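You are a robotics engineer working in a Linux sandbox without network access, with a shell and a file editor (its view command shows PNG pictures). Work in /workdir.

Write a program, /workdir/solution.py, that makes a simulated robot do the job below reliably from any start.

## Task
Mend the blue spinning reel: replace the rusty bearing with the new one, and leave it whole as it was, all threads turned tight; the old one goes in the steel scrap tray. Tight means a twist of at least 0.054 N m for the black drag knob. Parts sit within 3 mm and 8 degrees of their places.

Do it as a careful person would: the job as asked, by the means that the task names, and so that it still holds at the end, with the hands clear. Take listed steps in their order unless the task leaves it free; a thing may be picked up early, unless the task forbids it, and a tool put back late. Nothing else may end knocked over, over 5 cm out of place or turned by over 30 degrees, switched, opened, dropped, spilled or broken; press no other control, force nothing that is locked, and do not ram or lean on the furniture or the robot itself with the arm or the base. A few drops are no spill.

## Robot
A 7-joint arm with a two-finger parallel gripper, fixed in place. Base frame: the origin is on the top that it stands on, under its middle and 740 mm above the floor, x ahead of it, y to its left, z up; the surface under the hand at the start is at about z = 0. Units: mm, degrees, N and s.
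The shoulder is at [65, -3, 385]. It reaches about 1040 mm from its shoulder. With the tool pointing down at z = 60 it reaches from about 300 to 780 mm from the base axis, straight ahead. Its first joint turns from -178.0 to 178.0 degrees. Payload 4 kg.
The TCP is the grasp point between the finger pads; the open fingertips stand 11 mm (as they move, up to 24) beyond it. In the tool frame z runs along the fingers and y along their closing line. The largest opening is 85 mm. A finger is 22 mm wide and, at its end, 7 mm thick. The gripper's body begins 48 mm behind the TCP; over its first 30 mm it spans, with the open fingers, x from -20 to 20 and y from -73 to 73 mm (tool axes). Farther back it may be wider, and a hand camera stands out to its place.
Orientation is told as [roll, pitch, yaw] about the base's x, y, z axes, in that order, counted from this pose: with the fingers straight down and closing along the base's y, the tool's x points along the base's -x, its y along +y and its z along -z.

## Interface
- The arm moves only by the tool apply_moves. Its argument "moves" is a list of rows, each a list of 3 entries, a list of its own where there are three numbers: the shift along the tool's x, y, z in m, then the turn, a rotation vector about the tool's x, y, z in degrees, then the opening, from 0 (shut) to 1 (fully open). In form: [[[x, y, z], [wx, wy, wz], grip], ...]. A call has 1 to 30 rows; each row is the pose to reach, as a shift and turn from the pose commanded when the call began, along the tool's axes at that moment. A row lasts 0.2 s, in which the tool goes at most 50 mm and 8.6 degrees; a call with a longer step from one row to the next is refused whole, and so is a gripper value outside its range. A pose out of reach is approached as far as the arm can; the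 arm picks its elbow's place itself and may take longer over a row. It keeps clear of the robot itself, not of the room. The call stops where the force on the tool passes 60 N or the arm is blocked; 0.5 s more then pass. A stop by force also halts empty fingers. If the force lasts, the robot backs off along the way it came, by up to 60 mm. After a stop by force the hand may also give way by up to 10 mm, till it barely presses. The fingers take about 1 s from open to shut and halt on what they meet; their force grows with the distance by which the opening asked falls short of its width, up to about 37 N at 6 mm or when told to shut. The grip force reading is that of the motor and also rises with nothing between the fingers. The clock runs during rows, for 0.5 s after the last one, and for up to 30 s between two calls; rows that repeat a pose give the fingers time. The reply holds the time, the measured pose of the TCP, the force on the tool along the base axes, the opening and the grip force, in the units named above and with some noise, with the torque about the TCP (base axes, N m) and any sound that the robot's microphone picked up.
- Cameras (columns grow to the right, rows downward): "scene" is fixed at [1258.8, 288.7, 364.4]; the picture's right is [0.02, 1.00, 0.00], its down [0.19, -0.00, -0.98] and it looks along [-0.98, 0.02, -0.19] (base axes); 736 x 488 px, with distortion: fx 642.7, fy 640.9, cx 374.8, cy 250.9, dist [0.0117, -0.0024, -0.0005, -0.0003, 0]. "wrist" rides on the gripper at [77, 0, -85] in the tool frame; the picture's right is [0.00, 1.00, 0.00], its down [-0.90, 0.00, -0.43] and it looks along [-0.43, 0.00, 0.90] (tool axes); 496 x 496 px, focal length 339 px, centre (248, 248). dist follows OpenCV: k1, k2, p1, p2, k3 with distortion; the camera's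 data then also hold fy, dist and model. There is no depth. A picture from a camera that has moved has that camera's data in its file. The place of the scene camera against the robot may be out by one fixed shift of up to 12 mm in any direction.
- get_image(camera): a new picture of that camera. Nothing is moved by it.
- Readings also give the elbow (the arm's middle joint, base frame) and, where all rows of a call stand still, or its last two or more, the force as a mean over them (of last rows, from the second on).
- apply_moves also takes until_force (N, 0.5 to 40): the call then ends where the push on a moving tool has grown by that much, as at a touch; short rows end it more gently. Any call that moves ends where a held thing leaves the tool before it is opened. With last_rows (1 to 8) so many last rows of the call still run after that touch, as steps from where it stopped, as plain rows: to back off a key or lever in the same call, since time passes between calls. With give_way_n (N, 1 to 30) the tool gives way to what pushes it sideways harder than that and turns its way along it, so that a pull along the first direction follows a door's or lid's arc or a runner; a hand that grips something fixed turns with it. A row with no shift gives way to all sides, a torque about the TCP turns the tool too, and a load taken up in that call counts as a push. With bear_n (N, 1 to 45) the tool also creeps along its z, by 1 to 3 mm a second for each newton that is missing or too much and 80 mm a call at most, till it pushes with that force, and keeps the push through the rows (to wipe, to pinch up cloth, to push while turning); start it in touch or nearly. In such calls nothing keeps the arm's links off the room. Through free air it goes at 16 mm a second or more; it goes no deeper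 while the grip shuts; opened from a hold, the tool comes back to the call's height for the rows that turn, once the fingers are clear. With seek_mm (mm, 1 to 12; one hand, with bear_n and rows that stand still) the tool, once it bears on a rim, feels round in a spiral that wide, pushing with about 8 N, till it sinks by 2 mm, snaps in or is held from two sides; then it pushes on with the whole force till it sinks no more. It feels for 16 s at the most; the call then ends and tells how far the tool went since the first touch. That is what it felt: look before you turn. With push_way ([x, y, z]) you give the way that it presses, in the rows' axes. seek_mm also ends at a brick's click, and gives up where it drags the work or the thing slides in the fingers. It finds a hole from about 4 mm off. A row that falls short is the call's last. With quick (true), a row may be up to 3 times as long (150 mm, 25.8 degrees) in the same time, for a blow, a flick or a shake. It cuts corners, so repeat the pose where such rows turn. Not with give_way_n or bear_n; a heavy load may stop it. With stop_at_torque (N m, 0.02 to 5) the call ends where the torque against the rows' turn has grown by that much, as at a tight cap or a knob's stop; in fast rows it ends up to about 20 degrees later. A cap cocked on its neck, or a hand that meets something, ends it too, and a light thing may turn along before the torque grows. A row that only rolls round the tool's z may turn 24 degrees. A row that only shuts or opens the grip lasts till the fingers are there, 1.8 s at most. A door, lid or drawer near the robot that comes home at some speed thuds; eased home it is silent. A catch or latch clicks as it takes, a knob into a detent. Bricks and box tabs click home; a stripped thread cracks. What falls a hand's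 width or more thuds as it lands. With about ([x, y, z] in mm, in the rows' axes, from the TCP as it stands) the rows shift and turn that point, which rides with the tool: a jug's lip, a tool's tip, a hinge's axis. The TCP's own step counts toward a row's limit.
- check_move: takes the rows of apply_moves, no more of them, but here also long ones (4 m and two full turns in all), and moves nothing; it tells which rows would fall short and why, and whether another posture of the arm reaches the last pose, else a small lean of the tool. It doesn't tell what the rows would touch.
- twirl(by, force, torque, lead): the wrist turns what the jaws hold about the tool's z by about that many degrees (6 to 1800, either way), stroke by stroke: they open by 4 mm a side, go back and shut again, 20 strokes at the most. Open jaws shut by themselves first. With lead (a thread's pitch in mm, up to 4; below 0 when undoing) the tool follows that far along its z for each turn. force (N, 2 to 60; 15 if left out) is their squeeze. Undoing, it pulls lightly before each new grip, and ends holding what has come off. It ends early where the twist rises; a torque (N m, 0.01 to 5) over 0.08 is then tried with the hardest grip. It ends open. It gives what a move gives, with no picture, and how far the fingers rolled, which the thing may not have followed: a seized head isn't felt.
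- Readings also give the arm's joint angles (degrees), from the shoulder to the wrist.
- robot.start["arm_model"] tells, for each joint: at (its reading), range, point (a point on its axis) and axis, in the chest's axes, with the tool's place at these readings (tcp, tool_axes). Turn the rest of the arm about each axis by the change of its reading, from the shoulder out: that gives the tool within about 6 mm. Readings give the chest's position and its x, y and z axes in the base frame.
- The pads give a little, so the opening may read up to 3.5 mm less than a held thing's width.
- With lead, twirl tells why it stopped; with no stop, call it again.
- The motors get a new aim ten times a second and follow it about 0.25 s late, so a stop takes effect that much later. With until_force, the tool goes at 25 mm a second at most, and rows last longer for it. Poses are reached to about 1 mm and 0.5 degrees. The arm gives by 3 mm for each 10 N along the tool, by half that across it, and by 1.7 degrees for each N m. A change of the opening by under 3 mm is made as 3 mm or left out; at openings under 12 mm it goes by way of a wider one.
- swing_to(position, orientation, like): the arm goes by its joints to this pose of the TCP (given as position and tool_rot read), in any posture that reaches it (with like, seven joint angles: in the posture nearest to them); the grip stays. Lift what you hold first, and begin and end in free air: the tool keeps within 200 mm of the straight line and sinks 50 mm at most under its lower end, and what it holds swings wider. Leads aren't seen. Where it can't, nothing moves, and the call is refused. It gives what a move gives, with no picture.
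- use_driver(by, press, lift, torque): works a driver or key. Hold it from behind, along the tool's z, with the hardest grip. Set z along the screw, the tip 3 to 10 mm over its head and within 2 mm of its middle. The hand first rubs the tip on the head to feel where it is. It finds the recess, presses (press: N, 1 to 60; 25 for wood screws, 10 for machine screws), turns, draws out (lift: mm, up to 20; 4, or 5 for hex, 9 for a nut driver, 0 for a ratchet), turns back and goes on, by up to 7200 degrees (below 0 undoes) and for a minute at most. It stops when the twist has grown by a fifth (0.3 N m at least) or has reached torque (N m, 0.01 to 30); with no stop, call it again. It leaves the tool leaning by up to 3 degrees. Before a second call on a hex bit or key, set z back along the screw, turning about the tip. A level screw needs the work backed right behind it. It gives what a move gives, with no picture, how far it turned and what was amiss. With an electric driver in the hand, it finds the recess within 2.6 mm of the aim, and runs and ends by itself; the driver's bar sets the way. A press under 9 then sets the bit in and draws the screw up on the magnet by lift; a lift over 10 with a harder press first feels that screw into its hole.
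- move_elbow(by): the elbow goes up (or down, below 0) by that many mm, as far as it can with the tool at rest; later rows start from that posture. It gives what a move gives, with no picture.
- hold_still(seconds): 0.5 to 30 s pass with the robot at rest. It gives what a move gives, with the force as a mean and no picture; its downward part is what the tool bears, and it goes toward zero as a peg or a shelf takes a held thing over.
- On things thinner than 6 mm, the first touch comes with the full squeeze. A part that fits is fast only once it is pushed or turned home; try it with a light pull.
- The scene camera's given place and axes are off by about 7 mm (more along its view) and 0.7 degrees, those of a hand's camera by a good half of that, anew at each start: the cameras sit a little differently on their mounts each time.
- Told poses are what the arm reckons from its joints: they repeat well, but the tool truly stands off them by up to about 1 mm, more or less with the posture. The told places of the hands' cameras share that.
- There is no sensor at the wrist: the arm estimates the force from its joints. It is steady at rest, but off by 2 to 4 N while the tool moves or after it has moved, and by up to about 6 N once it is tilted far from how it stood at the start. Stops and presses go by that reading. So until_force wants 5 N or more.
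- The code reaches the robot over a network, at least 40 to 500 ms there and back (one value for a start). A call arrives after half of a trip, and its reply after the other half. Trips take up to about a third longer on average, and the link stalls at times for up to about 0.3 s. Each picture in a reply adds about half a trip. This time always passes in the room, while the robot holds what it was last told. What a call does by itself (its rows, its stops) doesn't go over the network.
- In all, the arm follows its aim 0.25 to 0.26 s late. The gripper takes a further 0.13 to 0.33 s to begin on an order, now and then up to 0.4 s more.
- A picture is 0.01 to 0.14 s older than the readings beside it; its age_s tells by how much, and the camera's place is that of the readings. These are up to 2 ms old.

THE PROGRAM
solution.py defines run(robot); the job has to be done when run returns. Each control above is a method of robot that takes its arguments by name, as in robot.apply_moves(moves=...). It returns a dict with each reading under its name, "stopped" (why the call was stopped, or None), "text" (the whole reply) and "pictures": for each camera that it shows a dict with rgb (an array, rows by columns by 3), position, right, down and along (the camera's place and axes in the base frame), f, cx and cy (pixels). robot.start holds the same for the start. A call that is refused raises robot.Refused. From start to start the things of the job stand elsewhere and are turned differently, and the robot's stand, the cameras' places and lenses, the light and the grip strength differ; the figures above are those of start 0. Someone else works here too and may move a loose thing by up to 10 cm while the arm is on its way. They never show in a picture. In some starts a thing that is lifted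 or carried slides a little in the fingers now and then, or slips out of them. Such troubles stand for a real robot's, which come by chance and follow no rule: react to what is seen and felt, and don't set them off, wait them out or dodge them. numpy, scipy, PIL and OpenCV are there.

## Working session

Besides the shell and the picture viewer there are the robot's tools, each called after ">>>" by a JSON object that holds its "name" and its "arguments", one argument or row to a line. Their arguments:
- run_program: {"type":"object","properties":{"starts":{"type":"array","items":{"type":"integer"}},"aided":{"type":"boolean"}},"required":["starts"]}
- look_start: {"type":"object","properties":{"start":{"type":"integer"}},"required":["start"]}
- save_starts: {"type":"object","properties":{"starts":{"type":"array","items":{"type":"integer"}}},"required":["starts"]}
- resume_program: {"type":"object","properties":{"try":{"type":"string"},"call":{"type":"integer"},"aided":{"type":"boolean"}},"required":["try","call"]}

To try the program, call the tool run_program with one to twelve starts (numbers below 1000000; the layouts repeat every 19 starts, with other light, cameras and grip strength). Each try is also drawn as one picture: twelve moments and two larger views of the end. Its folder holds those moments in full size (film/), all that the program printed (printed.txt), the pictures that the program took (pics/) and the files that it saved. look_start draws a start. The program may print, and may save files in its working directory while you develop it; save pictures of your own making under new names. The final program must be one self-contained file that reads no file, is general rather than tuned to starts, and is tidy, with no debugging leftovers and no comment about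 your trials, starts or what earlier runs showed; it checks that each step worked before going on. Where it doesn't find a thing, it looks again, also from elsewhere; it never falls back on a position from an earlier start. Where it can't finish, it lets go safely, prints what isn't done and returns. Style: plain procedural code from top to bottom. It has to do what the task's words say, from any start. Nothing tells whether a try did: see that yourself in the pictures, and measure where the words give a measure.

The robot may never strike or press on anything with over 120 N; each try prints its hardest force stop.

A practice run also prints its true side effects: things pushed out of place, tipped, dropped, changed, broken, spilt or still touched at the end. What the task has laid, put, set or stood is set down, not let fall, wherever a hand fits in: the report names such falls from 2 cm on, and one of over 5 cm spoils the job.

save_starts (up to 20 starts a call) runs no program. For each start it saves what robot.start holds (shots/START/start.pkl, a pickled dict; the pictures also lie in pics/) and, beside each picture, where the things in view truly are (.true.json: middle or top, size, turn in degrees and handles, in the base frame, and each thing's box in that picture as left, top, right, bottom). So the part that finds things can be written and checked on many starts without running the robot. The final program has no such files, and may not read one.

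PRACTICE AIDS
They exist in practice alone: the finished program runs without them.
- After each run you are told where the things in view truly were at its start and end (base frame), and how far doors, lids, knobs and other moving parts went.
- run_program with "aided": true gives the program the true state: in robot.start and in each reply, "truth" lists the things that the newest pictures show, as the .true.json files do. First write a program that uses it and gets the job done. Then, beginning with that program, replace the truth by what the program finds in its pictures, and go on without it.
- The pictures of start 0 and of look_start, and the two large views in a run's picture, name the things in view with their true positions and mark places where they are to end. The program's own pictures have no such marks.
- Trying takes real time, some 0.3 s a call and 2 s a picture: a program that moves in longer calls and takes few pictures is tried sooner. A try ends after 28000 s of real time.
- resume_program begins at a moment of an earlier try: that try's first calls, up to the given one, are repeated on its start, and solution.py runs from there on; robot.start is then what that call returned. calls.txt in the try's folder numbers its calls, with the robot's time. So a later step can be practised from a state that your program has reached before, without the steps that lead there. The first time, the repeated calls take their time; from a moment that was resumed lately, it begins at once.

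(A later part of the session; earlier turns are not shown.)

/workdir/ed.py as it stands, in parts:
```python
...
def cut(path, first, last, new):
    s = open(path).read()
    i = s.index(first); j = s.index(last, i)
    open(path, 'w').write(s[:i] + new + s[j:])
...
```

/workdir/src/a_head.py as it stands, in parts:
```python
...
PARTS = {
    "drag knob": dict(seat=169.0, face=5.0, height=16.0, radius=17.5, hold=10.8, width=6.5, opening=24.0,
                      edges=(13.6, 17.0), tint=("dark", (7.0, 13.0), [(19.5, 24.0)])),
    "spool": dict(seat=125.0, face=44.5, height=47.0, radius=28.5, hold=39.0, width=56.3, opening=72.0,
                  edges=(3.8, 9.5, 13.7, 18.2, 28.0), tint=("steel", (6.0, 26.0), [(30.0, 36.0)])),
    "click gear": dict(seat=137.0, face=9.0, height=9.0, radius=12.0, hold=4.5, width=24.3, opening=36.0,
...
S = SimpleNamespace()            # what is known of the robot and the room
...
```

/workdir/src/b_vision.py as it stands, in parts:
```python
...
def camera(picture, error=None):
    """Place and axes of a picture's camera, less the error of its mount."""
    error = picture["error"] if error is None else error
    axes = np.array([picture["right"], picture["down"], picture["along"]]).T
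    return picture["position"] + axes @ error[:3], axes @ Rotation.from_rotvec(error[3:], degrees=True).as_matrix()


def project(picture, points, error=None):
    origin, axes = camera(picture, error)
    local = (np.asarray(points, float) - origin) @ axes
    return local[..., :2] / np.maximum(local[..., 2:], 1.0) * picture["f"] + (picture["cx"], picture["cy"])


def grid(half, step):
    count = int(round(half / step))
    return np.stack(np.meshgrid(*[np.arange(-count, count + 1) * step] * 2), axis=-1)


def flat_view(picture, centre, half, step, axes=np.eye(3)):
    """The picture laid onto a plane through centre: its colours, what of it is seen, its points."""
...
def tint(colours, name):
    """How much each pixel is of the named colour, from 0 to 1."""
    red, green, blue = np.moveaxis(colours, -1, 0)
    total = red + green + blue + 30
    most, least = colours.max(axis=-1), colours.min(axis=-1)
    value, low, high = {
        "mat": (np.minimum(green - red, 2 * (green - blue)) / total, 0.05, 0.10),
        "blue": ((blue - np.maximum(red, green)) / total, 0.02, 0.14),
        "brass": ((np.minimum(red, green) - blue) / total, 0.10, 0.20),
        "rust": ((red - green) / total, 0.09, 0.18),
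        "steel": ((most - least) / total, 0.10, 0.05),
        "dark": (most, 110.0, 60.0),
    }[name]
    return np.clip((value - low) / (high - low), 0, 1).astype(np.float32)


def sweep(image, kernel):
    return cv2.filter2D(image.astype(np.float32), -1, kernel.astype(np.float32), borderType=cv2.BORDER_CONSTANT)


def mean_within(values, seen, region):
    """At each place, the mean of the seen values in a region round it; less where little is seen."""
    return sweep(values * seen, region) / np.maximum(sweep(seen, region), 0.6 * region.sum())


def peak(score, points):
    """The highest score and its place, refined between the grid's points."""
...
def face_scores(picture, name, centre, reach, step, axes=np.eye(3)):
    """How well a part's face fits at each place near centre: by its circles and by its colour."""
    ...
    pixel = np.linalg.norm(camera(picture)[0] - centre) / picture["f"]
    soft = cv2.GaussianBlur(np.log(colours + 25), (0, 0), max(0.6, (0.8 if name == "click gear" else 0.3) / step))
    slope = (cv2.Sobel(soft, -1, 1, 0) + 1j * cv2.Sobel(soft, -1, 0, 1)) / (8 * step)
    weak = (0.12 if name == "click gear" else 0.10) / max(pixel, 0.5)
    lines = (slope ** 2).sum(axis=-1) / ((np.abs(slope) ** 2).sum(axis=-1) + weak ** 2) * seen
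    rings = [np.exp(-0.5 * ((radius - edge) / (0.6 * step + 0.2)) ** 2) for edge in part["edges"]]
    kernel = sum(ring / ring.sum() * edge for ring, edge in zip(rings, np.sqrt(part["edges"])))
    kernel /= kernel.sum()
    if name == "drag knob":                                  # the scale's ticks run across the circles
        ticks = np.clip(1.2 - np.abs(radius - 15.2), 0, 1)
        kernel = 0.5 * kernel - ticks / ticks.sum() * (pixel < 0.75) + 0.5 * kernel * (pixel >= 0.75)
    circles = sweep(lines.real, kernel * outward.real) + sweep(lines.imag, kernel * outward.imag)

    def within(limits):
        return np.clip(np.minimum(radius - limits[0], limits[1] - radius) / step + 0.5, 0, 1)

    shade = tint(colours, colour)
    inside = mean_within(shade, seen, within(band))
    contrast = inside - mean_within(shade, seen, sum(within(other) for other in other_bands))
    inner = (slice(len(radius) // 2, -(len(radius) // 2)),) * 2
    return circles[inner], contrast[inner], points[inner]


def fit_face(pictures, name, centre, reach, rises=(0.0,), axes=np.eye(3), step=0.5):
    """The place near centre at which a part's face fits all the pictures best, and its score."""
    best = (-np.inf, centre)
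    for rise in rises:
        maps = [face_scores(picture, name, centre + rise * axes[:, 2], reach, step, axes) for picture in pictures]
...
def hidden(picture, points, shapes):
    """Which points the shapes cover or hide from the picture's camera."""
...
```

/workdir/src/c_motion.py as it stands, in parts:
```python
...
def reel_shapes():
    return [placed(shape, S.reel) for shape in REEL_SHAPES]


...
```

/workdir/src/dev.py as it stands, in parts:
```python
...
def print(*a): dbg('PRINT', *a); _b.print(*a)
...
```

```bash
cd /workdir && cat t4.py; cat mont.py; cat ed.py; ls runs | tail -20; ls runs/014_start0 | head -100 | tr '\n' ' '
```

```text
import pickle,json,time,sys
exec(open('src/a_head.py').read()+open('src/b_vision.py').read())
np.set_printoptions(suppress=True, precision=1, linewidth=160)
def reel_shapes(): return [placed(s,S.reel) for s in REEL_SHAPES]
def part_shapes(skip=()): return []
def prep(p,wrist=True,err=np.zeros(6)):
    c=np.ones(p['rgb'].shape[:2],np.uint8)
    if wrist: c[300:,:150]=0; c[300:,350:]=0
    return dict(p,clear=c,error=err)
for s in range(19):
    t={}
    for c in ['scene','wrist']:
        for x in json.load(open(f'shots/{s}/pics/000_{c}.true.json'))['things']: t[x['name']]=x
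    k=t['black drag knob']; true=np.array([*k['centre'][:2],k['yaw']]); bd=np.array(placed((-10,-15,0),true))
    P=pickle.load(open(f'shots/{s}/start.pkl','rb'))['pictures']
    m=mat_middle(prep(P['scene'],False)); w=prep(P['wrist']); t0=time.time()
    a,b=fit_board(w,m); c,r=fit_reel(w,m); S.reel=true; S.board=bd
    d,tr=fit_tray(w,bd,280); T=t['scrap']
    print(s,(m-bd)[:2],'board %.2f'%a,wrap(b-bd,180),'reel %.2f'%c,wrap(r-true),'tray %.2f'%d,tr[:2]-T['top'][:2],round(wrap(tr[2]-T['yaw'],180)),'%.1f'%(time.time()-t0))
err=np.array([-4.3,.54,-.56,-.04,-.06,-.06])
L=lambda f: prep(pickle.load(open(f+'.pkl','rb'))['pic'],False,err)
d='runs/009_start0/'
for f,n,c in [('runs/002_start0/knob0','drag knob',(407,315,174)),('runs/002_start0/knob1','drag knob',(407,315,174)),('runs/002_start0/knob2','drag knob',(407,315,174)),(d+'bare','drag knob',(410,170,19)),(d+'spool_hover','drag knob',(410,170,19)),(d+'spool_hover','spool',(456,216,58.5)),(d+'spool_on','spool',(407,315,169.5)),(d+'gear_hover','click gear',(502,262,23)),(d+'bare','click gear',(502,262,23)),(d+'gear_on','click gear',(407,315,146)),(d+'new_hover','new bearing',(489.5,397,23)),(d+'bare','new bearing',(489.5,397,23)),(d+'new_on','new bearing',(407,315,137)),(d+'rusty_on','rusty bearing',(407,315,137)),(d+'in_tray','rusty bearing',(571,434,27)),(d+'bare','collar',(407,315,128))]:
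    p=L(f); c=np.array(c,float); t0=time.time(); sc,x=fit_face([p],n,c,12); t1=time.time()-t0
    ci,co,_=face_scores(p,n,x,1,.5); s2,x2=fit_face([p],n,c,12,np.arange(-10,10.1,1))
    others=[round(fit_face([p],m,c,12)[0],2) for m in PARTS if m!=n]
    print(f.split('/')[-1],n,'%.2f (%.2f %.2f)'%(sc,ci[2,2],co[2,2]),x-c,'z',(x2-c)[2],others,'%.3f'%t1, round(fin_direction(p,x)) if 'knob' in n else '')
import sys,cv2,numpy as np
out=sys.argv[1]; nc=int(sys.argv[2]); sc=float(sys.argv[3]); fs=sys.argv[4:]
ims=[]
for f in fs:
    crop=None
    if ':' in f: f,c=f.split(':'); crop=list(map(int,c.split(',')))
    im=cv2.imread(f)
    if crop: im=im[crop[1]:crop[3],crop[0]:crop[2]]
    ims.append(cv2.resize(im,None,fx=sc,fy=sc,interpolation=cv2.INTER_CUBIC if sc>1 else cv2.INTER_AREA))
h=max(i.shape[0] for i in ims);w=max(i.shape[1] for i in ims)
nr=(len(ims)+nc-1)//nc
M=np.zeros((nr*h,nc*w,3),np.uint8)
for k,i in enumerate(ims): M[k//nc*h:k//nc*h+i.shape[0],k%nc*w:k%nc*w+i.shape[1]]=i
cv2.imwrite(out,M)
def sub(path, old, new, count=1):
    s = open(path).read()
    assert old in s, (path, old[:60])
    open(path, 'w').write(s.replace(old, new) if count == 0 else s.replace(old, new, count))
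def cut(path, first, last, new):
    s = open(path).read()
    i = s.index(first); j = s.index(last, i)
    open(path, 'w').write(s[:i] + new + s[j:])
A, B, C, D, E = 'src/a_head.py', 'src/b_vision.py', 'src/c_motion.py', 'src/d_look.py', 'src/e_task.py'
002_start0
003_start0
004_start0
005_start0
006_start0
007_start0
008_start0
009_start0
010_start0
011_start0
012_start0
013_start0
013_start12
014_start0
014_start13
014_start3
014_start9
calls.txt film film.png log.txt p001.pkl p002.pkl p003.pkl p004.pkl p005.pkl p006.pkl p007.pkl p008.pkl p009.pkl p010.pkl p011.pkl p012.pkl p013.pkl p014.pkl p015.pkl p016.pkl p017.pkl p018.pkl p019.pkl p020.pkl p021.pkl p022.pkl p023.pkl p024.pkl p025.pkl p026.pkl p027.pkl p028.pkl p029.pkl p030.pkl p031.pkl p032.pkl p033.pkl p034.pkl p035.pkl p036.pkl p037.pkl p038.pkl p039.pkl p040.pkl p041.pkl p042.pkl p043.pkl p044.pkl p045.pkl p046.pkl p047.pkl p048.pkl p049.pkl p050.pkl p051.pkl p052.pkl p053.pkl p054.pkl p055.pkl p056.pkl p057.pkl p058.pkl p059.pkl p060.pkl p061.pkl p062.pkl p063.pkl p064.pkl p065.pkl p066.pkl p067.pkl pics printed.txt solution.py 
```

```bash
cd /workdir && cat > pl.py <<'E'
import pickle,glob,re
exec(''.join(open(f).read() for f in sorted(glob.glob('src/[a-e]_*.py'))))
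np.set_printoptions(suppress=True, precision=2, linewidth=200)
def dbg(*a): pass
def keep(p): pass
def load(run,n):
    d=pickle.load(open(f'runs/{run}/p{n:03d}.pkl','rb'))
    d['rgb']=cv2.imdecode(d['rgb'],1); d['clear']=cv2.imdecode(d['clear'],0)
    return d
def tr(d,key):
    for t in d['truth'] or []:
        if key in t['name'] and 'centre' in t: return t
def state(d):
    S.reel=d['reel']; S.board=d['board']; S.tray=d['tray']; S.places=d['places']; S.blocked=[]
def show(ims,name,nc=6):
    h=max(i.shape[0] for i in ims);w=max(i.shape[1] for i in ims); nr=(len(ims)+nc-1)//nc
    M=np.zeros((nr*h,nc*w,3),np.uint8)
    for k,i in enumerate(ims): M[k//nc*h:k//nc*h+i.shape[0],k%nc*w:k%nc*w+i.shape[1]]=np.clip(i,0,255)
    cv2.imwrite(name,M[...,::-1])
E
cat > t6.py <<'E'
from pl import *
ims=[]
for run,ns in (('014_start0',(48,49,50,51,54,66)),('014_start3',(48,49,52,53,61,64)),('014_start9',(53,54,58,59,57,67))):
    for n in ns:
        d=load(run,n); c=np.array(tr(d,'knob')['centre'],float); c[2]=19
        c={('014_start0',66):(548,488,20),('014_start3',61):(537,33,5),('014_start3',64):(740,5,10),('014_start9',57):(766,258,42),('014_start9',67):(508,148,5)}.get((run,n),c)
        ims.append(flat_view(d,np.array(c,float),30,0.25)[0]*1.3)
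show(ims,'m.png')
E
python3 t6.py
```

```text
(no output)
```

View /workdir/m.png

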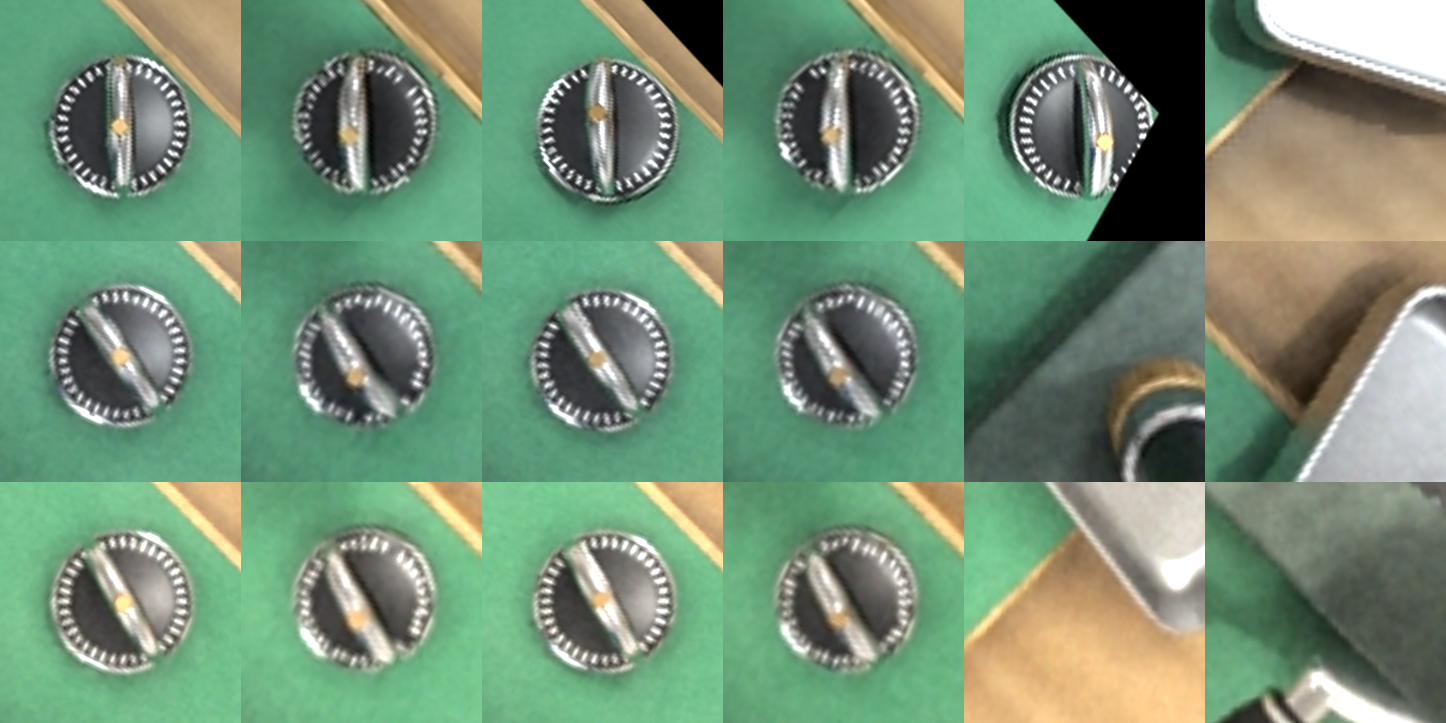

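```bash
cd /workdir && cat > t7.py <<'E'
from pl import *
import sys
def knob_scores(picture, centre, reach, step, mode):
    part = PARTS["drag knob"]; size=24
    colours, seen, points = flat_view(picture, centre, reach + size, step)
    offsets = grid(size, step); radius = np.hypot(offsets[..., 0], offsets[..., 1])
    outward = np.exp(2j * np.arctan2(offsets[..., 1], offsets[..., 0]))
    pixel = np.linalg.norm(camera(picture)[0] - centre) / picture["f"]
    def lines_of(blur,weak):
        soft = cv2.GaussianBlur(np.log(colours + 25), (0, 0), max(0.6, blur / step))
        slope = (cv2.Sobel(soft, -1, 1, 0) + 1j * cv2.Sobel(soft, -1, 0, 1)) / (8 * step)
        return (slope ** 2).sum(axis=-1) / ((np.abs(slope) ** 2).sum(axis=-1) + weak ** 2) * seen
    def ring_kernel(edges):
        rings = [np.exp(-0.5 * ((radius - edge) / (0.6 * step + 0.2)) ** 2) for edge in edges]
        k = sum(ring / ring.sum() * edge for ring, edge in zip(rings, np.sqrt(edges))); return k/k.sum()
    circ=lambda l,k: sweep(l.real, k * outward.real) + sweep(l.imag, k * outward.imag)
    within=lambda lim: np.clip(np.minimum(radius - lim[0], lim[1] - radius) / step + 0.5, 0, 1)
    if mode=='blur':
        c=circ(lines_of(1.0,0.08),ring_kernel((13.2,17.8)))
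    elif mode=='blur2':
        c=circ(lines_of(1.0,0.06),ring_kernel((13.0,18.0)))
    elif mode=='busy':
        l=np.abs(lines_of(0.3,0.10/max(pixel,.5))); c=mean_within(l,seen,within((13.5,17.5)))-mean_within(l,seen,within((20,24)))
    inner = (slice(len(radius) // 2, -(len(radius) // 2)),) * 2
    return c[inner], points[inner]
for mode in ('blur','blur2','busy'):
  T=[];F=[]
  for run in ('014_start0','014_start3','014_start9','014_start13'):
    for f in sorted(glob.glob(f'runs/{run}/p*.pkl')):
        n=int(f[-7:-4]); d=load(run,n); t=tr(d,'knob')
        if not t or t['centre'][2]>30 or d['reel'] is None or d['held']: continue
        c=np.array(t['centre'],float); c[2]=19; px=project(d,c)
        if not (35<px[0]<460 and 35<px[1]<275): continue
        state(d)
        if hidden(d,c[None],reel_shapes()).any(): continue
        s,p=knob_scores(d,c,4,0.5,mode); v,x=peak(s,p)
        s,p=knob_scores(d,c,150,1.0,mode); s[np.linalg.norm(p-c,axis=-1)<25]=0; s[hidden(d,p,reel_shapes())]=0
        T.append((v,np.linalg.norm(camera(d)[0]-c)/d['f'],np.linalg.norm(x-c))); F.append(s.max())
  T=np.array(T); print(mode,len(T),'true',np.percentile(T[:,0],[0,10,50,100]),'err',np.percentile(T[:,2],[50,90,100]),'false',np.percentile(F,[50,90,100]))
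E
python3 t7.py
```

```text
blur 77 true [0.34 0.4  0.46 0.54] err [0.84 1.83 5.04] false [0.31 0.49 0.6 ]
blur2 77 true [0.4  0.45 0.51 0.6 ] err [0.84 2.03 5.08] false [0.33 0.55 0.65]
busy 77 true [0.59 0.65 0.71 0.78] err [1.6  2.98 3.77] false [0.29 0.46 0.52]
```

```bash
cd /workdir && python3 - <<'E'
from ed import *
cut(B,'''    if name == "drag knob":                                  # the scale's ticks''','''    shade = tint(colours, colour)''','''
    def within(limits):
        return np.clip(np.minimum(radius - limits[0], limits[1] - radius) / step + 0.5, 0, 1)

    circles = 0.0
    if name == "drag knob" and pixel < 0.7:                  # the ticks of its scale run across the circles
        ticks = np.clip(1.2 - np.abs(radius - 15.2), 0, 1)
        kernel = 0.5 * kernel - ticks / ticks.sum()
    elif name == "drag knob":                                # from afar they make a band of edges that run any way
        circles = 0.5 * (mean_within(np.abs(lines), seen, within((13.5, 17.5)))
                         - mean_within(np.abs(lines), seen, within(other_bands[-1])))
    circles += sweep(lines.real, kernel * outward.real) + sweep(lines.imag, kernel * outward.imag)

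''')
E
cat > t8.py <<'E'
from pl import *
import sys
key={'drag knob':'knob','spool':'spool','click gear':'gear','new bearing':'new','rusty bearing':'rusty'}
for name in sys.argv[1:]:
  T=[];F=[]
  for run in sorted(x[5:] for x in glob.glob('runs/014_*')):
    for f in sorted(glob.glob(f'runs/{run}/p*.pkl')):
        n=int(f[-7:-4]); d=load(run,n); t=tr(d,key[name])
        if not t or t['centre'][2]>45 or d['reel'] is None or d['held'] or t['tilt']>3: continue
        c=np.array(t['centre'],float); c[2]+=PARTS[name]['face']-PARTS[name]['height']/2; px=project(d,c)
        if not (35<px[0]<460 and 35<px[1]<275): continue
        state(d)
        if hidden(d,c[None],reel_shapes()).any(): continue
        v,x=fit_face([d],name,c,4); ci,co,_=face_scores(d,name,x,.5,.5)
        a,b,p=face_scores(d,name,c,150,1.0); s=a+.5*b; s[np.linalg.norm(p-c,axis=-1)<25]=0; s[hidden(d,p,reel_shapes())]=0
        i=np.unravel_index(s.argmax(),s.shape)
        T.append((ci[1,1],co[1,1],np.linalg.norm(x-c),np.linalg.norm(camera(d)[0]-c)/d['f'])); F.append((a[i],b[i]))
        if a[i]>.3 and b[i]>.25: print('  false',run,n,p[i],a[i],b[i])
        if ci[1,1]<.3 or co[1,1]<.25: print('  weak',run,n,np.array(T[-1]))
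  T=np.array(T);F=np.array(F); print(name,len(T),'circles',np.percentile(T[:,0],[0,10,50,100]),'contrast',np.percentile(T[:,1],[0,10,50,100]),'err',np.percentile(T[:,2],[50,90,100]))
E
python3 t8.py "drag knob" "click gear" spool "new bearing" "rusty bearing"; grep -v -E "^   \.|touch$" runs/014_start9/log.txt | awk '/===== fit the click/{f=1} /===== fit the spool/{f=0} f' | cut -c1-260
```

```text
  false 014_start13 24 [602. 453.  19.] 0.36555374436829147 0.5006905543741154
  false 014_start13 25 [601. 452.  19.] 0.7012997706526738 0.42413897692720176
  false 014_start13 26 [602. 453.  19.] 0.6930216787327406 0.5294358950886502
  false 014_start13 30 [602. 453.  19.] 0.7015196581705125 0.5098327298121683
  weak 014_start13 43 [0.65 0.21 0.82 1.  ]
  false 014_start3 61 [722.  35.  19.] 0.3276365803215582 0.5555897854320397
  false 014_start3 65 [723.  37.  19.] 0.36052979199326496 0.5383829047640398
drag knob 77 circles [0.5  0.56 0.61 0.73] contrast [0.21 0.4  0.56 0.77] err [0.85 1.83 4.47]
  weak 014_start0 20 [ 0.89 -0.18  1.22  0.91]
  weak 014_start0 34 [0.88 0.18 1.33 0.93]
  weak 014_start9 28 [ 0.84 -0.1   0.4   0.89]
  weak 014_start9 36 [ 0.86 -0.11  0.38  0.92]
  weak 014_start9 40 [0.04 0.07 5.66 0.53]
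click gear 36 circles [0.04 0.7  0.81 0.89] contrast [-0.18  0.12  0.78  0.92] err [1.06 1.76 5.66]
spool 43 circles [0.39 0.57 0.61 0.65] contrast [0.77 0.85 0.9  1.  ] err [1.28 2.35 2.82]
new bearing 51 circles [0.76 0.8  0.87 0.92] contrast [0.49 0.77 0.86 0.96] err [1.17 2.88 5.  ]
  weak 014_start0 66 [0.78 0.08 0.5  0.98]
rusty bearing 26 circles [0.72 0.76 0.79 0.84] contrast [0.08 0.38 0.49 0.55] err [0.99 1.6  1.72]
===== fit the click gear
PIC 38 new [584, 138, 133] t0 y-81 | gear [700, 99, 18] t0 y60 | spool [664, 205, 38] t0 y105 | knob [623, 22, 22] t0 y60 | rusty [822, 239, 14] t16 y-29 | reel [546, 129, 94] t0 y45 | tray [804, 221, 23] t16 y146
  likely click gear 1.11 [700.11  98.94  23.  ]
PIC 39 new [584, 138, 133] t0 y-81 | gear [700, 99, 18] t0 y60 | spool [664, 205, 38] t0 y105 | knob [623, 22, 22] t0 y60 | rusty [822, 239, 14] t16 y-29 | tray [804, 221, 23] t16 y146 | reel [546, 129, 94] t0 y45
  lie click gear 1.18 1.30 [700.21  99.    21.  ] [700.58  98.8   23.  ] 0 0
  is_part click gear [700.58  98.8   23.  ] [0. 0. 1.] [0.82 0.8 ] [0.86 0.74]
grasp click gear offset=[ 0.    0.   21.09] yaw=149.90 lean=0 slide=0 bite=3 room=14.72 cost=0.75 hold=4.50 width=24.30 opening=36.00 square=True
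PIC 40 new [584, 138, 133] t0 y-81 | gear [716, 131, 19] t2 y55 | spool [664, 205, 38] t0 y105 | knob [623, 22, 22] t0 y60 | reel [546, 129, 94] t0 y45 | tray [804, 221, 23] t16 y146
  is_part click gear [696.58  93.8   23.  ] [0. 0. 1.] [0.01 0.11] [-0.    0.22]
PRINT the click gear is no longer where it was; trying again
PIC 41 new [584, 138, 133] t0 y-81 | gear [722, 145, 18] t0 y55 | spool [664, 205, 38] t0 y105 | knob [623, 22, 22] t0 y60 | rusty [822, 239, 14] t16 y-29 | reel [546, 129, 94] t0 y45 | tray [804, 221, 23] t16 y146
  likely click gear 1.10 [722.18 144.49  23.  ]
PIC 42 new [584, 138, 133] t0 y-81 | gear [722, 145, 18] t0 y55 | spool [664, 205, 38] t0 y105 | knob [623, 22, 22] t0 y60 | rusty [822, 239, 14] t16 y-29 | tray [804, 221, 23] t16 y146 | reel [546, 129, 94] t0 y45
  lie click gear 1.18 1.30 [722.7  144.65  23.  ] [722.69 144.67  23.  ] 0 0
  is_part click gear [722.69 144.67  23.  ] [0. 0. 1.] [0.82 0.8 ] [0.84 0.75]
grasp click gear offset=[ 0.    0.   21.09] yaw=149.90 lean=0 slide=0 bite=3 room=17.56 cost=0.00 hold=4.50 width=24.30 opening=36.00 square=True
PIC 43 new [584, 138, 133] t0 y-81 | gear [722, 145, 18] t0 y55 | spool [664, 205, 38] t0 y105 | knob [623, 22, 22] t0 y60 | tray [804, 221, 23] t16 y146 | reel [546, 129, 94] t0 y45
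  is_part click gear [722.88 144.49  23.  ] [0. 0. 1.] [0.71 0.8 ] [0.81 0.77]
PIC 44 new [584, 138, 133] t0 y-81 | gear [548, 175, 210] t0 y39 | spool [664, 205, 38] t0 y105 | knob [623, 22, 22] t0 y60 | reel [546, 129, 94] t0 y45 | tray [804, 221, 23] t16 y146
  is_part new bearing [584.06 138.31 137.  ] [0. 0. 1.] [0.6] [0.71]
in hand click gear 0.99 [ 0.59 -0.96 -0.  ]
seated click gear 0.10
PIC 45 new [584, 138, 133] t0 y-81 | gear [583, 138, 141] t0 y41 | spool [664, 205, 38] t0 y105 | knob [623, 22, 22] t0 y60 | reel [546, 129, 94] t0 y45 | tray [804, 221, 23] t16 y146
PIC 46 new [584, 138, 133] t0 y-81 | gear [583, 138, 141] t0 y41 | spool [664, 205, 38] t0 y105 | knob [623, 22, 22] t0 y60 | reel [546, 129, 94] t0 y45 | tray [804, 221, 23] t16 y146
height on shaft click gear [ 0.41 -0.51  0.  ]
  is_part click gear [584.46 137.81 146.  ] [0. 0. 1.] [0.55 0.62] [0.77 0.95]
```

```bash
cd /workdir && grep -h "is_part" runs/013_*/log.txt runs/014_*/log.txt | sed -E 's/\[[^]]*\] \[[^]]*\]//' | sort | awk '{$1="";print}' | cut -c1-70 | column -c 200; cat > t6.py <<'E'
from pl import *
ims=[]
for run,ns,k in (('014_start0',(20,34),'gear'),('014_start9',(28,36),'gear'),('014_start0',(66,),'rusty'),('014_start13',(43,),'knob')):
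    for n in ns:
        d=load(run,n); c=np.array(tr(d,k)['centre'],float); c[2]+=4
        ims.append(flat_view(d,np.array(c,float),30,0.25)[0])
show(ims,'m.png')
E
python3 t6.py
```

```text
bash: column: command not found
```

View /workdir/m.png

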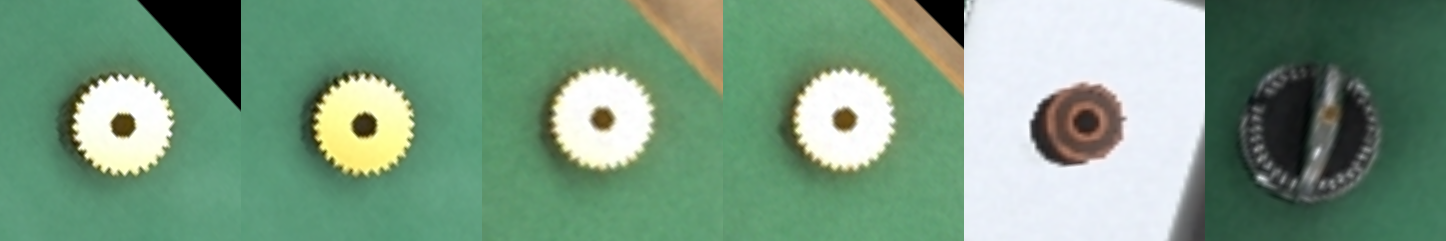

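```bash
cd /workdir && python3 - <<'E'
from ed import *
cut(B,'''    red, green, blue = np.moveaxis(colours, -1, 0)''','''def sweep(''','''    def ramp(value, low, high):
        return np.clip((value - low) / (high - low), 0, 1).astype(np.float32)

    red, green, blue = np.moveaxis(colours, -1, 0)
    total = red + green + blue + 30
    if name == "mat":
        return ramp(np.minimum(green - red, 2 * (green - blue)) / total, 0.05, 0.10)
    if name == "blue":
        return ramp((blue - np.maximum(red, green)) / total, 0.02, 0.14)
    if name == "rust":
        return ramp((red - green) / total, 0.09, 0.18)
    if name == "brass":                                      # it glares white when it mirrors the light
        return np.maximum(ramp((np.minimum(red, green) - blue) / total, 0.10, 0.20), ramp(np.minimum(red, green), 225, 245))
    if name == "steel":
        return ramp(np.ptp(colours, axis=-1) / total, 0.10, 0.05)
    return ramp(colours.max(axis=-1), 110, 60) * (1 - tint(colours, "mat"))


''')
E
python3 t8.py "drag knob" "click gear"; python3 t4.py 2>&1 | cut -c1-170; grep -h "is_part" runs/013_*/log.txt runs/014_*/log.txt | sed -E 's/\[[^]]*\] \[[^]]*\]//' | sort | awk '{$1="";print}' | cut -c1-50 | paste - - - -
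```

```text
  false 014_start13 26 [603. 453.  19.] 0.7096180671311012 0.35005376163489893
  false 014_start13 30 [603. 453.  19.] 0.7255713320438582 0.2890973903456566
  false 014_start3 61 [797.  83.  19.] 0.39246345831083057 0.4175611031759079
  false 014_start3 65 [734.   5.  19.] 0.3701156168866881 0.5052739421999269
drag knob 77 circles [0.49 0.56 0.61 0.73] contrast [0.29 0.48 0.63 0.85] err [0.84 1.61 4.47]
  false 014_start3 35 [727.  151.   22.5] 0.32780337 0.32413055641415056
  weak 014_start9 40 [0.04 0.07 5.66 0.53]
  false 014_start9 43 [630.  234.   22.5] 0.36647862 0.6020631671149705
click gear 36 circles [0.04 0.7  0.81 0.89] contrast [0.07 0.66 0.81 0.92] err [1.06 1.76 5.66]
0 [13.5  6. ] board 0.79 [0.5 6.3 0. ] reel 1.05 [-4.   8.9  1. ] tray 0.99 [7.3 7. ] 3 3.1
1 [-17.1 -14.8] board 0.68 [-3.7  4.1  1. ] reel 0.96 [-2.3  6.3  0. ] tray 0.99 [4.1 3.1] 3 3.2
2 [-1.3  0.2] board 0.91 [-0.9 -1.7  0. ] reel 0.96 [-58.3 -56.4 179. ] tray 0.41 [ -66.7 -380.9] -15 3.2
3 [42.7 14.6] board 0.84 [-0.1 -0.3  0. ] reel 1.16 [-1.4  2.6  0. ] tray 0.68 [3.2 2.7] -19 3.3
4 [-11.    3.1] board 0.83 [-0.3 -2.   0. ] reel 1.07 [-1.5 -2.6 -1. ] tray 0.97 [-0.3 -4. ] 86 3.3
5 [7.2 4.2] board 0.76 [2.3 3.7 0. ] reel 0.97 [0.4 0.7 3. ] tray 0.19 [-186.6 -246.3] -30 3.2
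6 [-0.8 12.1] board 0.74 [-7.5  3.5  0. ] reel 0.70 [-6.   2.5  1. ] tray 0.44 [ -31.7 -162.9] -41 3.3
7 [-13.6   1. ] board 0.83 [-5.   4.2  0. ] reel 0.99 [-7.1  5.2 -1. ] tray 0.99 [-1.1  5.6] -2 3.4
8 [28.3 -5.1] board 0.83 [-3.9  1.7 -1. ] reel 1.16 [-0.3 -4.8  0. ] tray 0.66 [18.2  3.1] 80 3.4
9 [-27.2  -2.2] board 0.90 [ 0.3 -2.3  0. ] reel 1.15 [ 3.  -2.6  0. ] tray 0.25 [-158.2 -342.4] 64 3.3
10 [-42.2  45.9] board 0.89 [4.9 4.8 0. ] reel 0.89 [6.3 3.8 1. ] tray 1.00 [6.2 3.8] -3 3.3
11 [15.8  6.4] board 0.85 [ 1.  -1.4  0. ] reel 1.07 [-1.9  3.2  1. ] tray 0.96 [7.3 3.7] -1 3.3
12 [-2.1 13.3] board 0.90 [-2.5 -2.2  1. ] reel 1.08 [-1.4 -1.2  1. ] tray 0.67 [-4.4  0.2] 10 3.4
13 [ -0.9 -14.9] board 0.80 [ 5.2 -3.8  0. ] reel 0.90 [12.6 -5.6  1. ] tray 1.00 [ 8.5 -5.5] 5 3.4
14 [-2.6 10.3] board 0.73 [1.6 3.6 0. ] reel 1.10 [ 4.3 10.  -1. ] tray 0.99 [6.8 6.3] -5 3.4
15 [-11.4  -5.4] board 0.81 [-2.7  4.9  0. ] reel 0.76 [-17.2 -68.2 -69. ] tray 0.99 [1.1 3.9] -4 3.4
16 [-14.7  -2.5] board 0.86 [-10.2  -2.9   0. ] reel 1.20 [-5.1 -8.8  2. ] tray 0.08 [ 128.1 -142.8] -53 3.4
17 [ 16.4 -13.1] board 0.84 [-1.7 -2.4  0. ] reel 1.55 [-1.7 -1.   1. ] tray 0.99 [0.4 1.7] 5 3.3
18 [-123.1   32.4] board 0.77 [-4.9  0.7  0. ] reel 0.90 [-3.  -0.2  0. ] tray 0.92 [1.4 1.9] -2 3.2
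knob0 drag knob 0.92 (0.68 0.49) [-0.1  0.6  0. ] z -3.0 [0.58, 0.27, 0.22, 0.22, 0.38] 0.013 45
knob1 drag knob 0.93 (0.67 0.55) [0.3 0.1 0. ] z -2.0 [0.64, 0.27, 0.24, 0.24, 0.37] 0.012 46
knob2 drag knob 0.77 (0.63 0.29) [-0.  -0.4  0. ] z 0.0 [0.64, 0.24, 0.27, 0.27, 0.38] 0.013 45
bare drag knob 0.91 (0.62 0.62) [1.1 1.3 0. ] z -1.0 [0.3, 0.21, 0.19, 0.2, 0.32] 0.019 134
spool_hover drag knob 1.06 (0.67 0.80) [-0.   0.4  0. ] z -4.0 [0.29, 0.23, 0.17, 0.16, 0.34] 0.012 136
spool_hover spool 0.93 (0.61 0.65) [0.3 1.  0. ] z 1.0 [0.08, 0.43, 0.31, 0.31, 0.3] 0.022 
spool_on spool 0.84 (0.53 0.63) [0.9 0.3 0. ] z 0.0 [0.07, 0.24, 0.19, 0.19, 0.24] 0.022 
gear_hover click gear 1.11 (0.70 0.81) [-0.   0.4  0. ] z 5.0 [0.07, 0.07, 0.2, 0.19, 0.36] 0.008 
bare click gear 1.19 (0.86 0.65) [0.9 1.6 0. ] z 10.0 [0.43, 0.28, 0.2, 0.2, 0.41] 0.008 
gear_on click gear 0.93 (0.55 0.79) [0.2 0.2 0. ] z 4.0 [0.17, 0.07, 0.16, 0.32, 0.48] 0.008 
new_hover new bearing 1.35 (0.87 0.96) [0. 1. 0.] z 0.0 [0.11, 0.22, 0.53, 0.86, 0.74] 0.006 
bare new bearing 1.28 (0.85 0.87) [0.4 2.4 0. ] z -1.0 [0.35, 0.32, 0.59, 0.85, 0.78] 0.006 
new_on new bearing 0.99 (0.60 0.79) [0.3 0.4 0. ] z 0.0 [0.19, 0.18, 0.43, 0.61, 0.55] 0.006 
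rusty_on rusty bearing 0.72 (0.49 0.45) [0.5 0.4 0. ] z 3.0 [0.2, 0.13, 0.41, 0.53, 0.43] 0.007 
in_tray rusty bearing 0.97 (0.71 0.54) [0.1 0.7 0. ] z 1.0 [0.16, 0.19, 0.49, 0.71, 0.58] 0.007 
bare collar 1.01 (0.69 0.66) [-0.1  0.8  0. ] z 6.0 [0.21, 0.09, 0.39, 0.3, 0.21] 0.006 
 click gear [0.01 0.11] [-0. 0.22]	 click gear [0.45 0.48] [-0.04 0. ]	 click gear [0.45] [0.73]	 click gear [0.45] [0.73]
 click gear [0.46] [0.75]	 click gear [0.48] [0.73]	 click gear [0.48] [0.74]	 click gear [0.51 0.6 ] [0.77 0.96]
 click gear [0.51] [0.75]	 click gear [0.52 0.58] [0.76 0.95]	 click gear [0.53] [0.85]	 click gear [0.55 0.62] [0.77 0.95]
 click gear [0.55 0.64] [0.76 0.95]	 click gear [0.56] [0.83]	 click gear [0.56] [0.84]	 click gear [0.64 0.63] [0.89 0.88]
 click gear [0.6] [0.84]	 click gear [0.7 0.8] [0.85 0.79]	 click gear [0.71 0.8 ] [0.81 0.77]	 click gear [0.72 0.81] [0.88 0.76]
 click gear [0.8 0.75] [0.9 0.81]	 click gear [0.8 0.82] [0.91 0.75]	 click gear [0.82 0.8 ] [0.84 0.75]	 click gear [0.82 0.8 ] [0.86 0.74]
 click gear [0.82 0.8 ] [0.86 0.74]	 click gear [0.83 0.8 ] [0.88 0.79]	 collar [0.65] [0.68]	 collar [0.67] [0.68]
 collar [0.72] [0.66]	 collar [0.75] [0.69]	 drag knob [0.15 0.16] [ 0.64 -0.01]	 drag knob [0.17 0.03] [0.64 0.43]
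 drag knob [0.18 0.04] [0.49 0.15]	 drag knob [0.18 0.11] [0.51 0.25]	 drag knob [0.18 0.27] [0.56 0.65]	 drag knob [0.19 0.25] [0.61 0.68]
 drag knob [0.22 0.04] [0.47 0.4 ]	 drag knob [0.22 0.33] [0.58 0.7 ]	 drag knob [0.23 0.25] [0.53 0.7 ]	 drag knob [0.23 0.27] [0.59 0.32]
 drag knob [0.23 0.29] [0.5 0.65]	 drag knob [0.27 0.3 ] [0.49 0.6 ]	 drag knob [0.32 0.33] [0.6 0.28]	 drag knob [0.57] [0.58]
 drag knob [0.58 0.23] [0.57 0.28]	 drag knob [0.58] [0.56]	 drag knob [0.58] [0.57]	 drag knob [0.59] [0.6]
 drag knob [0.62] [0.6]	 drag knob [0.65] [0.59]	 drag knob [0.66 0.68] [0.57 0.54]	 new bearing [0.17 0.3 ] [ 0.05 -0.1 ]
 new bearing [0.19 0.89] [0.35 0.9 ]	 new bearing [0.34 0.83] [0.3 0.79]	 new bearing [0.45 0.3 ] [0.59 0.46]	 new bearing [0.56 0.68] [0.72 0.87]
 new bearing [0.56] [0.63]	 new bearing [0.59 0.72] [0.72 0.9 ]	 new bearing [0.6 0.7] [0.73 0.89]	 new bearing [0.61] [0.67]
 new bearing [0.62 0.67] [0.82 0.93]	 new bearing [0.64 0.68] [0. 0.]	 new bearing [0.68 0.71] [0.82 0.61]	 new bearing [0.68 0.79] [0.82 0.78]
 new bearing [0.6] [0.65]	 new bearing [0.6] [0.71]	 new bearing [0.72 0.76] [0.85 0.73]	 new bearing [0.76 0.72] [0.88 0.62]
 new bearing [0.76 0.76] [0. 0.]	 new bearing [0.77 0.79] [0.91 0.78]	 new bearing [0.77 0.8 ] [0.9 0.76]	 new bearing [0.78 0.78] [0.92 0.77]
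 new bearing [0.78 0.78] [0.93 0.65]	 new bearing [0.79 0.77] [0.85 0.64]	 new bearing [0.8 0.72] [0.93 0.51]	 new bearing [0.8 0.82] [0.95 0.76]
 new bearing [0.82 0.83] [0.94 0.78]	 new bearing [0.82 0.84] [0.82 0.79]	 new bearing [0.83 0.85] [0.96 0.82]	 new bearing [0.83 0.86] [0.85 0.81]
 new bearing [0.84 0.82] [0.86 0.8 ]	 new bearing [0.84 0.87] [0.95 0.83]	 new bearing [0.85 0.79] [0.86 0.8 ]	 new bearing [0.85 0.84] [0.85 0.84]
 new bearing [0.85 0.87] [0.85 0.82]	 new bearing [0.86 0.79] [0.85 0.73]	 new bearing [0.86 0.84] [0.85 0.83]	 new bearing [0.86 0.86] [0.87 0.84]
 new bearing [0.87 0.81] [0.84 0.77]	 new bearing [0.87 0.83] [0.84 0.77]	 new bearing [0.87 0.9 ] [0.92 0.9 ]	 new bearing [0.88 0.77] [0.9 0.77]
 new bearing [0.88 0.78] [0.88 0.75]	 new bearing [0.88 0.8 ] [0.89 0.78]	 new bearing [0.88 0.81] [0.87 0.74]	 new bearing [0.88 0.81] [0.87 0.77]
 new bearing [0.88 0.82] [0.9 0.8]	 new bearing [0.88 0.84] [0.88 0.84]	 new bearing [0.88 0.85] [0.88 0.82]	 new bearing [0.88 0.85] [0.9 0.87]
 new bearing [0.89 0.82] [0.9 0.8]	 new bearing [0.89 0.9 ] [0.91 0.89]	 new bearing [0.9 0.82] [0.88 0.77]	 new bearing [0.9 0.83] [0.91 0.82]
 new bearing [0.9 0.88] [0.87 0.82]	 new bearing [0.9 0.8] [0.91 0.8 ]	 rusty bearing [0.51] [0.54]	 rusty bearing [0.52] [0.54]
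 rusty bearing [0.53] [0.58]	 rusty bearing [0.54] [0.52]	 rusty bearing [0.54] [0.52]	 rusty bearing [0.54] [0.68]
 rusty bearing [0.62 0.56] [0.75 0.77]	 rusty bearing [0.76 0.68] [0.38 0.12]	 rusty bearing [0.76 0.79] [0.32 0.18]	 rusty bearing [0.79 0.78] [0.43 0.5 ]
 rusty bearing [0.8 0.77] [0.38 0.5 ]	 rusty bearing [0.8 0.79] [0.39 0.5 ]	 spool [0.47 0.5 ] [0.64 0.4 ]	 spool [0.49] [0.4]
 spool [0.5 0.53] [0.63 0.41]	 spool [0.5 0.55] [0.61 0.37]	 spool [0.51 0.55] [0.61 0.34]	 spool [0.51] [0.59]
 spool [0.51] [0.61]	 spool [0.56 0.6 ] [0.8 0.83]	 spool [0.56 0.6 ] [0.85 0.9 ]	 spool [0.57 0.59] [0.83 0.9 ]
 spool [0.59 0.61] [0.77 0.85]	 spool [0.5] [0.61]	 spool [0.5] [0.62]	 spool [0.5] [0.63]
 spool [0.5] [0.6]	 spool [0.64 0.59] [1. 0.81]	 spool [0.64 0.61] [1. 0.84]	 spool [0.65 0.6 ] [1. 0.89]
 spool [0.65 0.6 ] [1. 0.9]			
```

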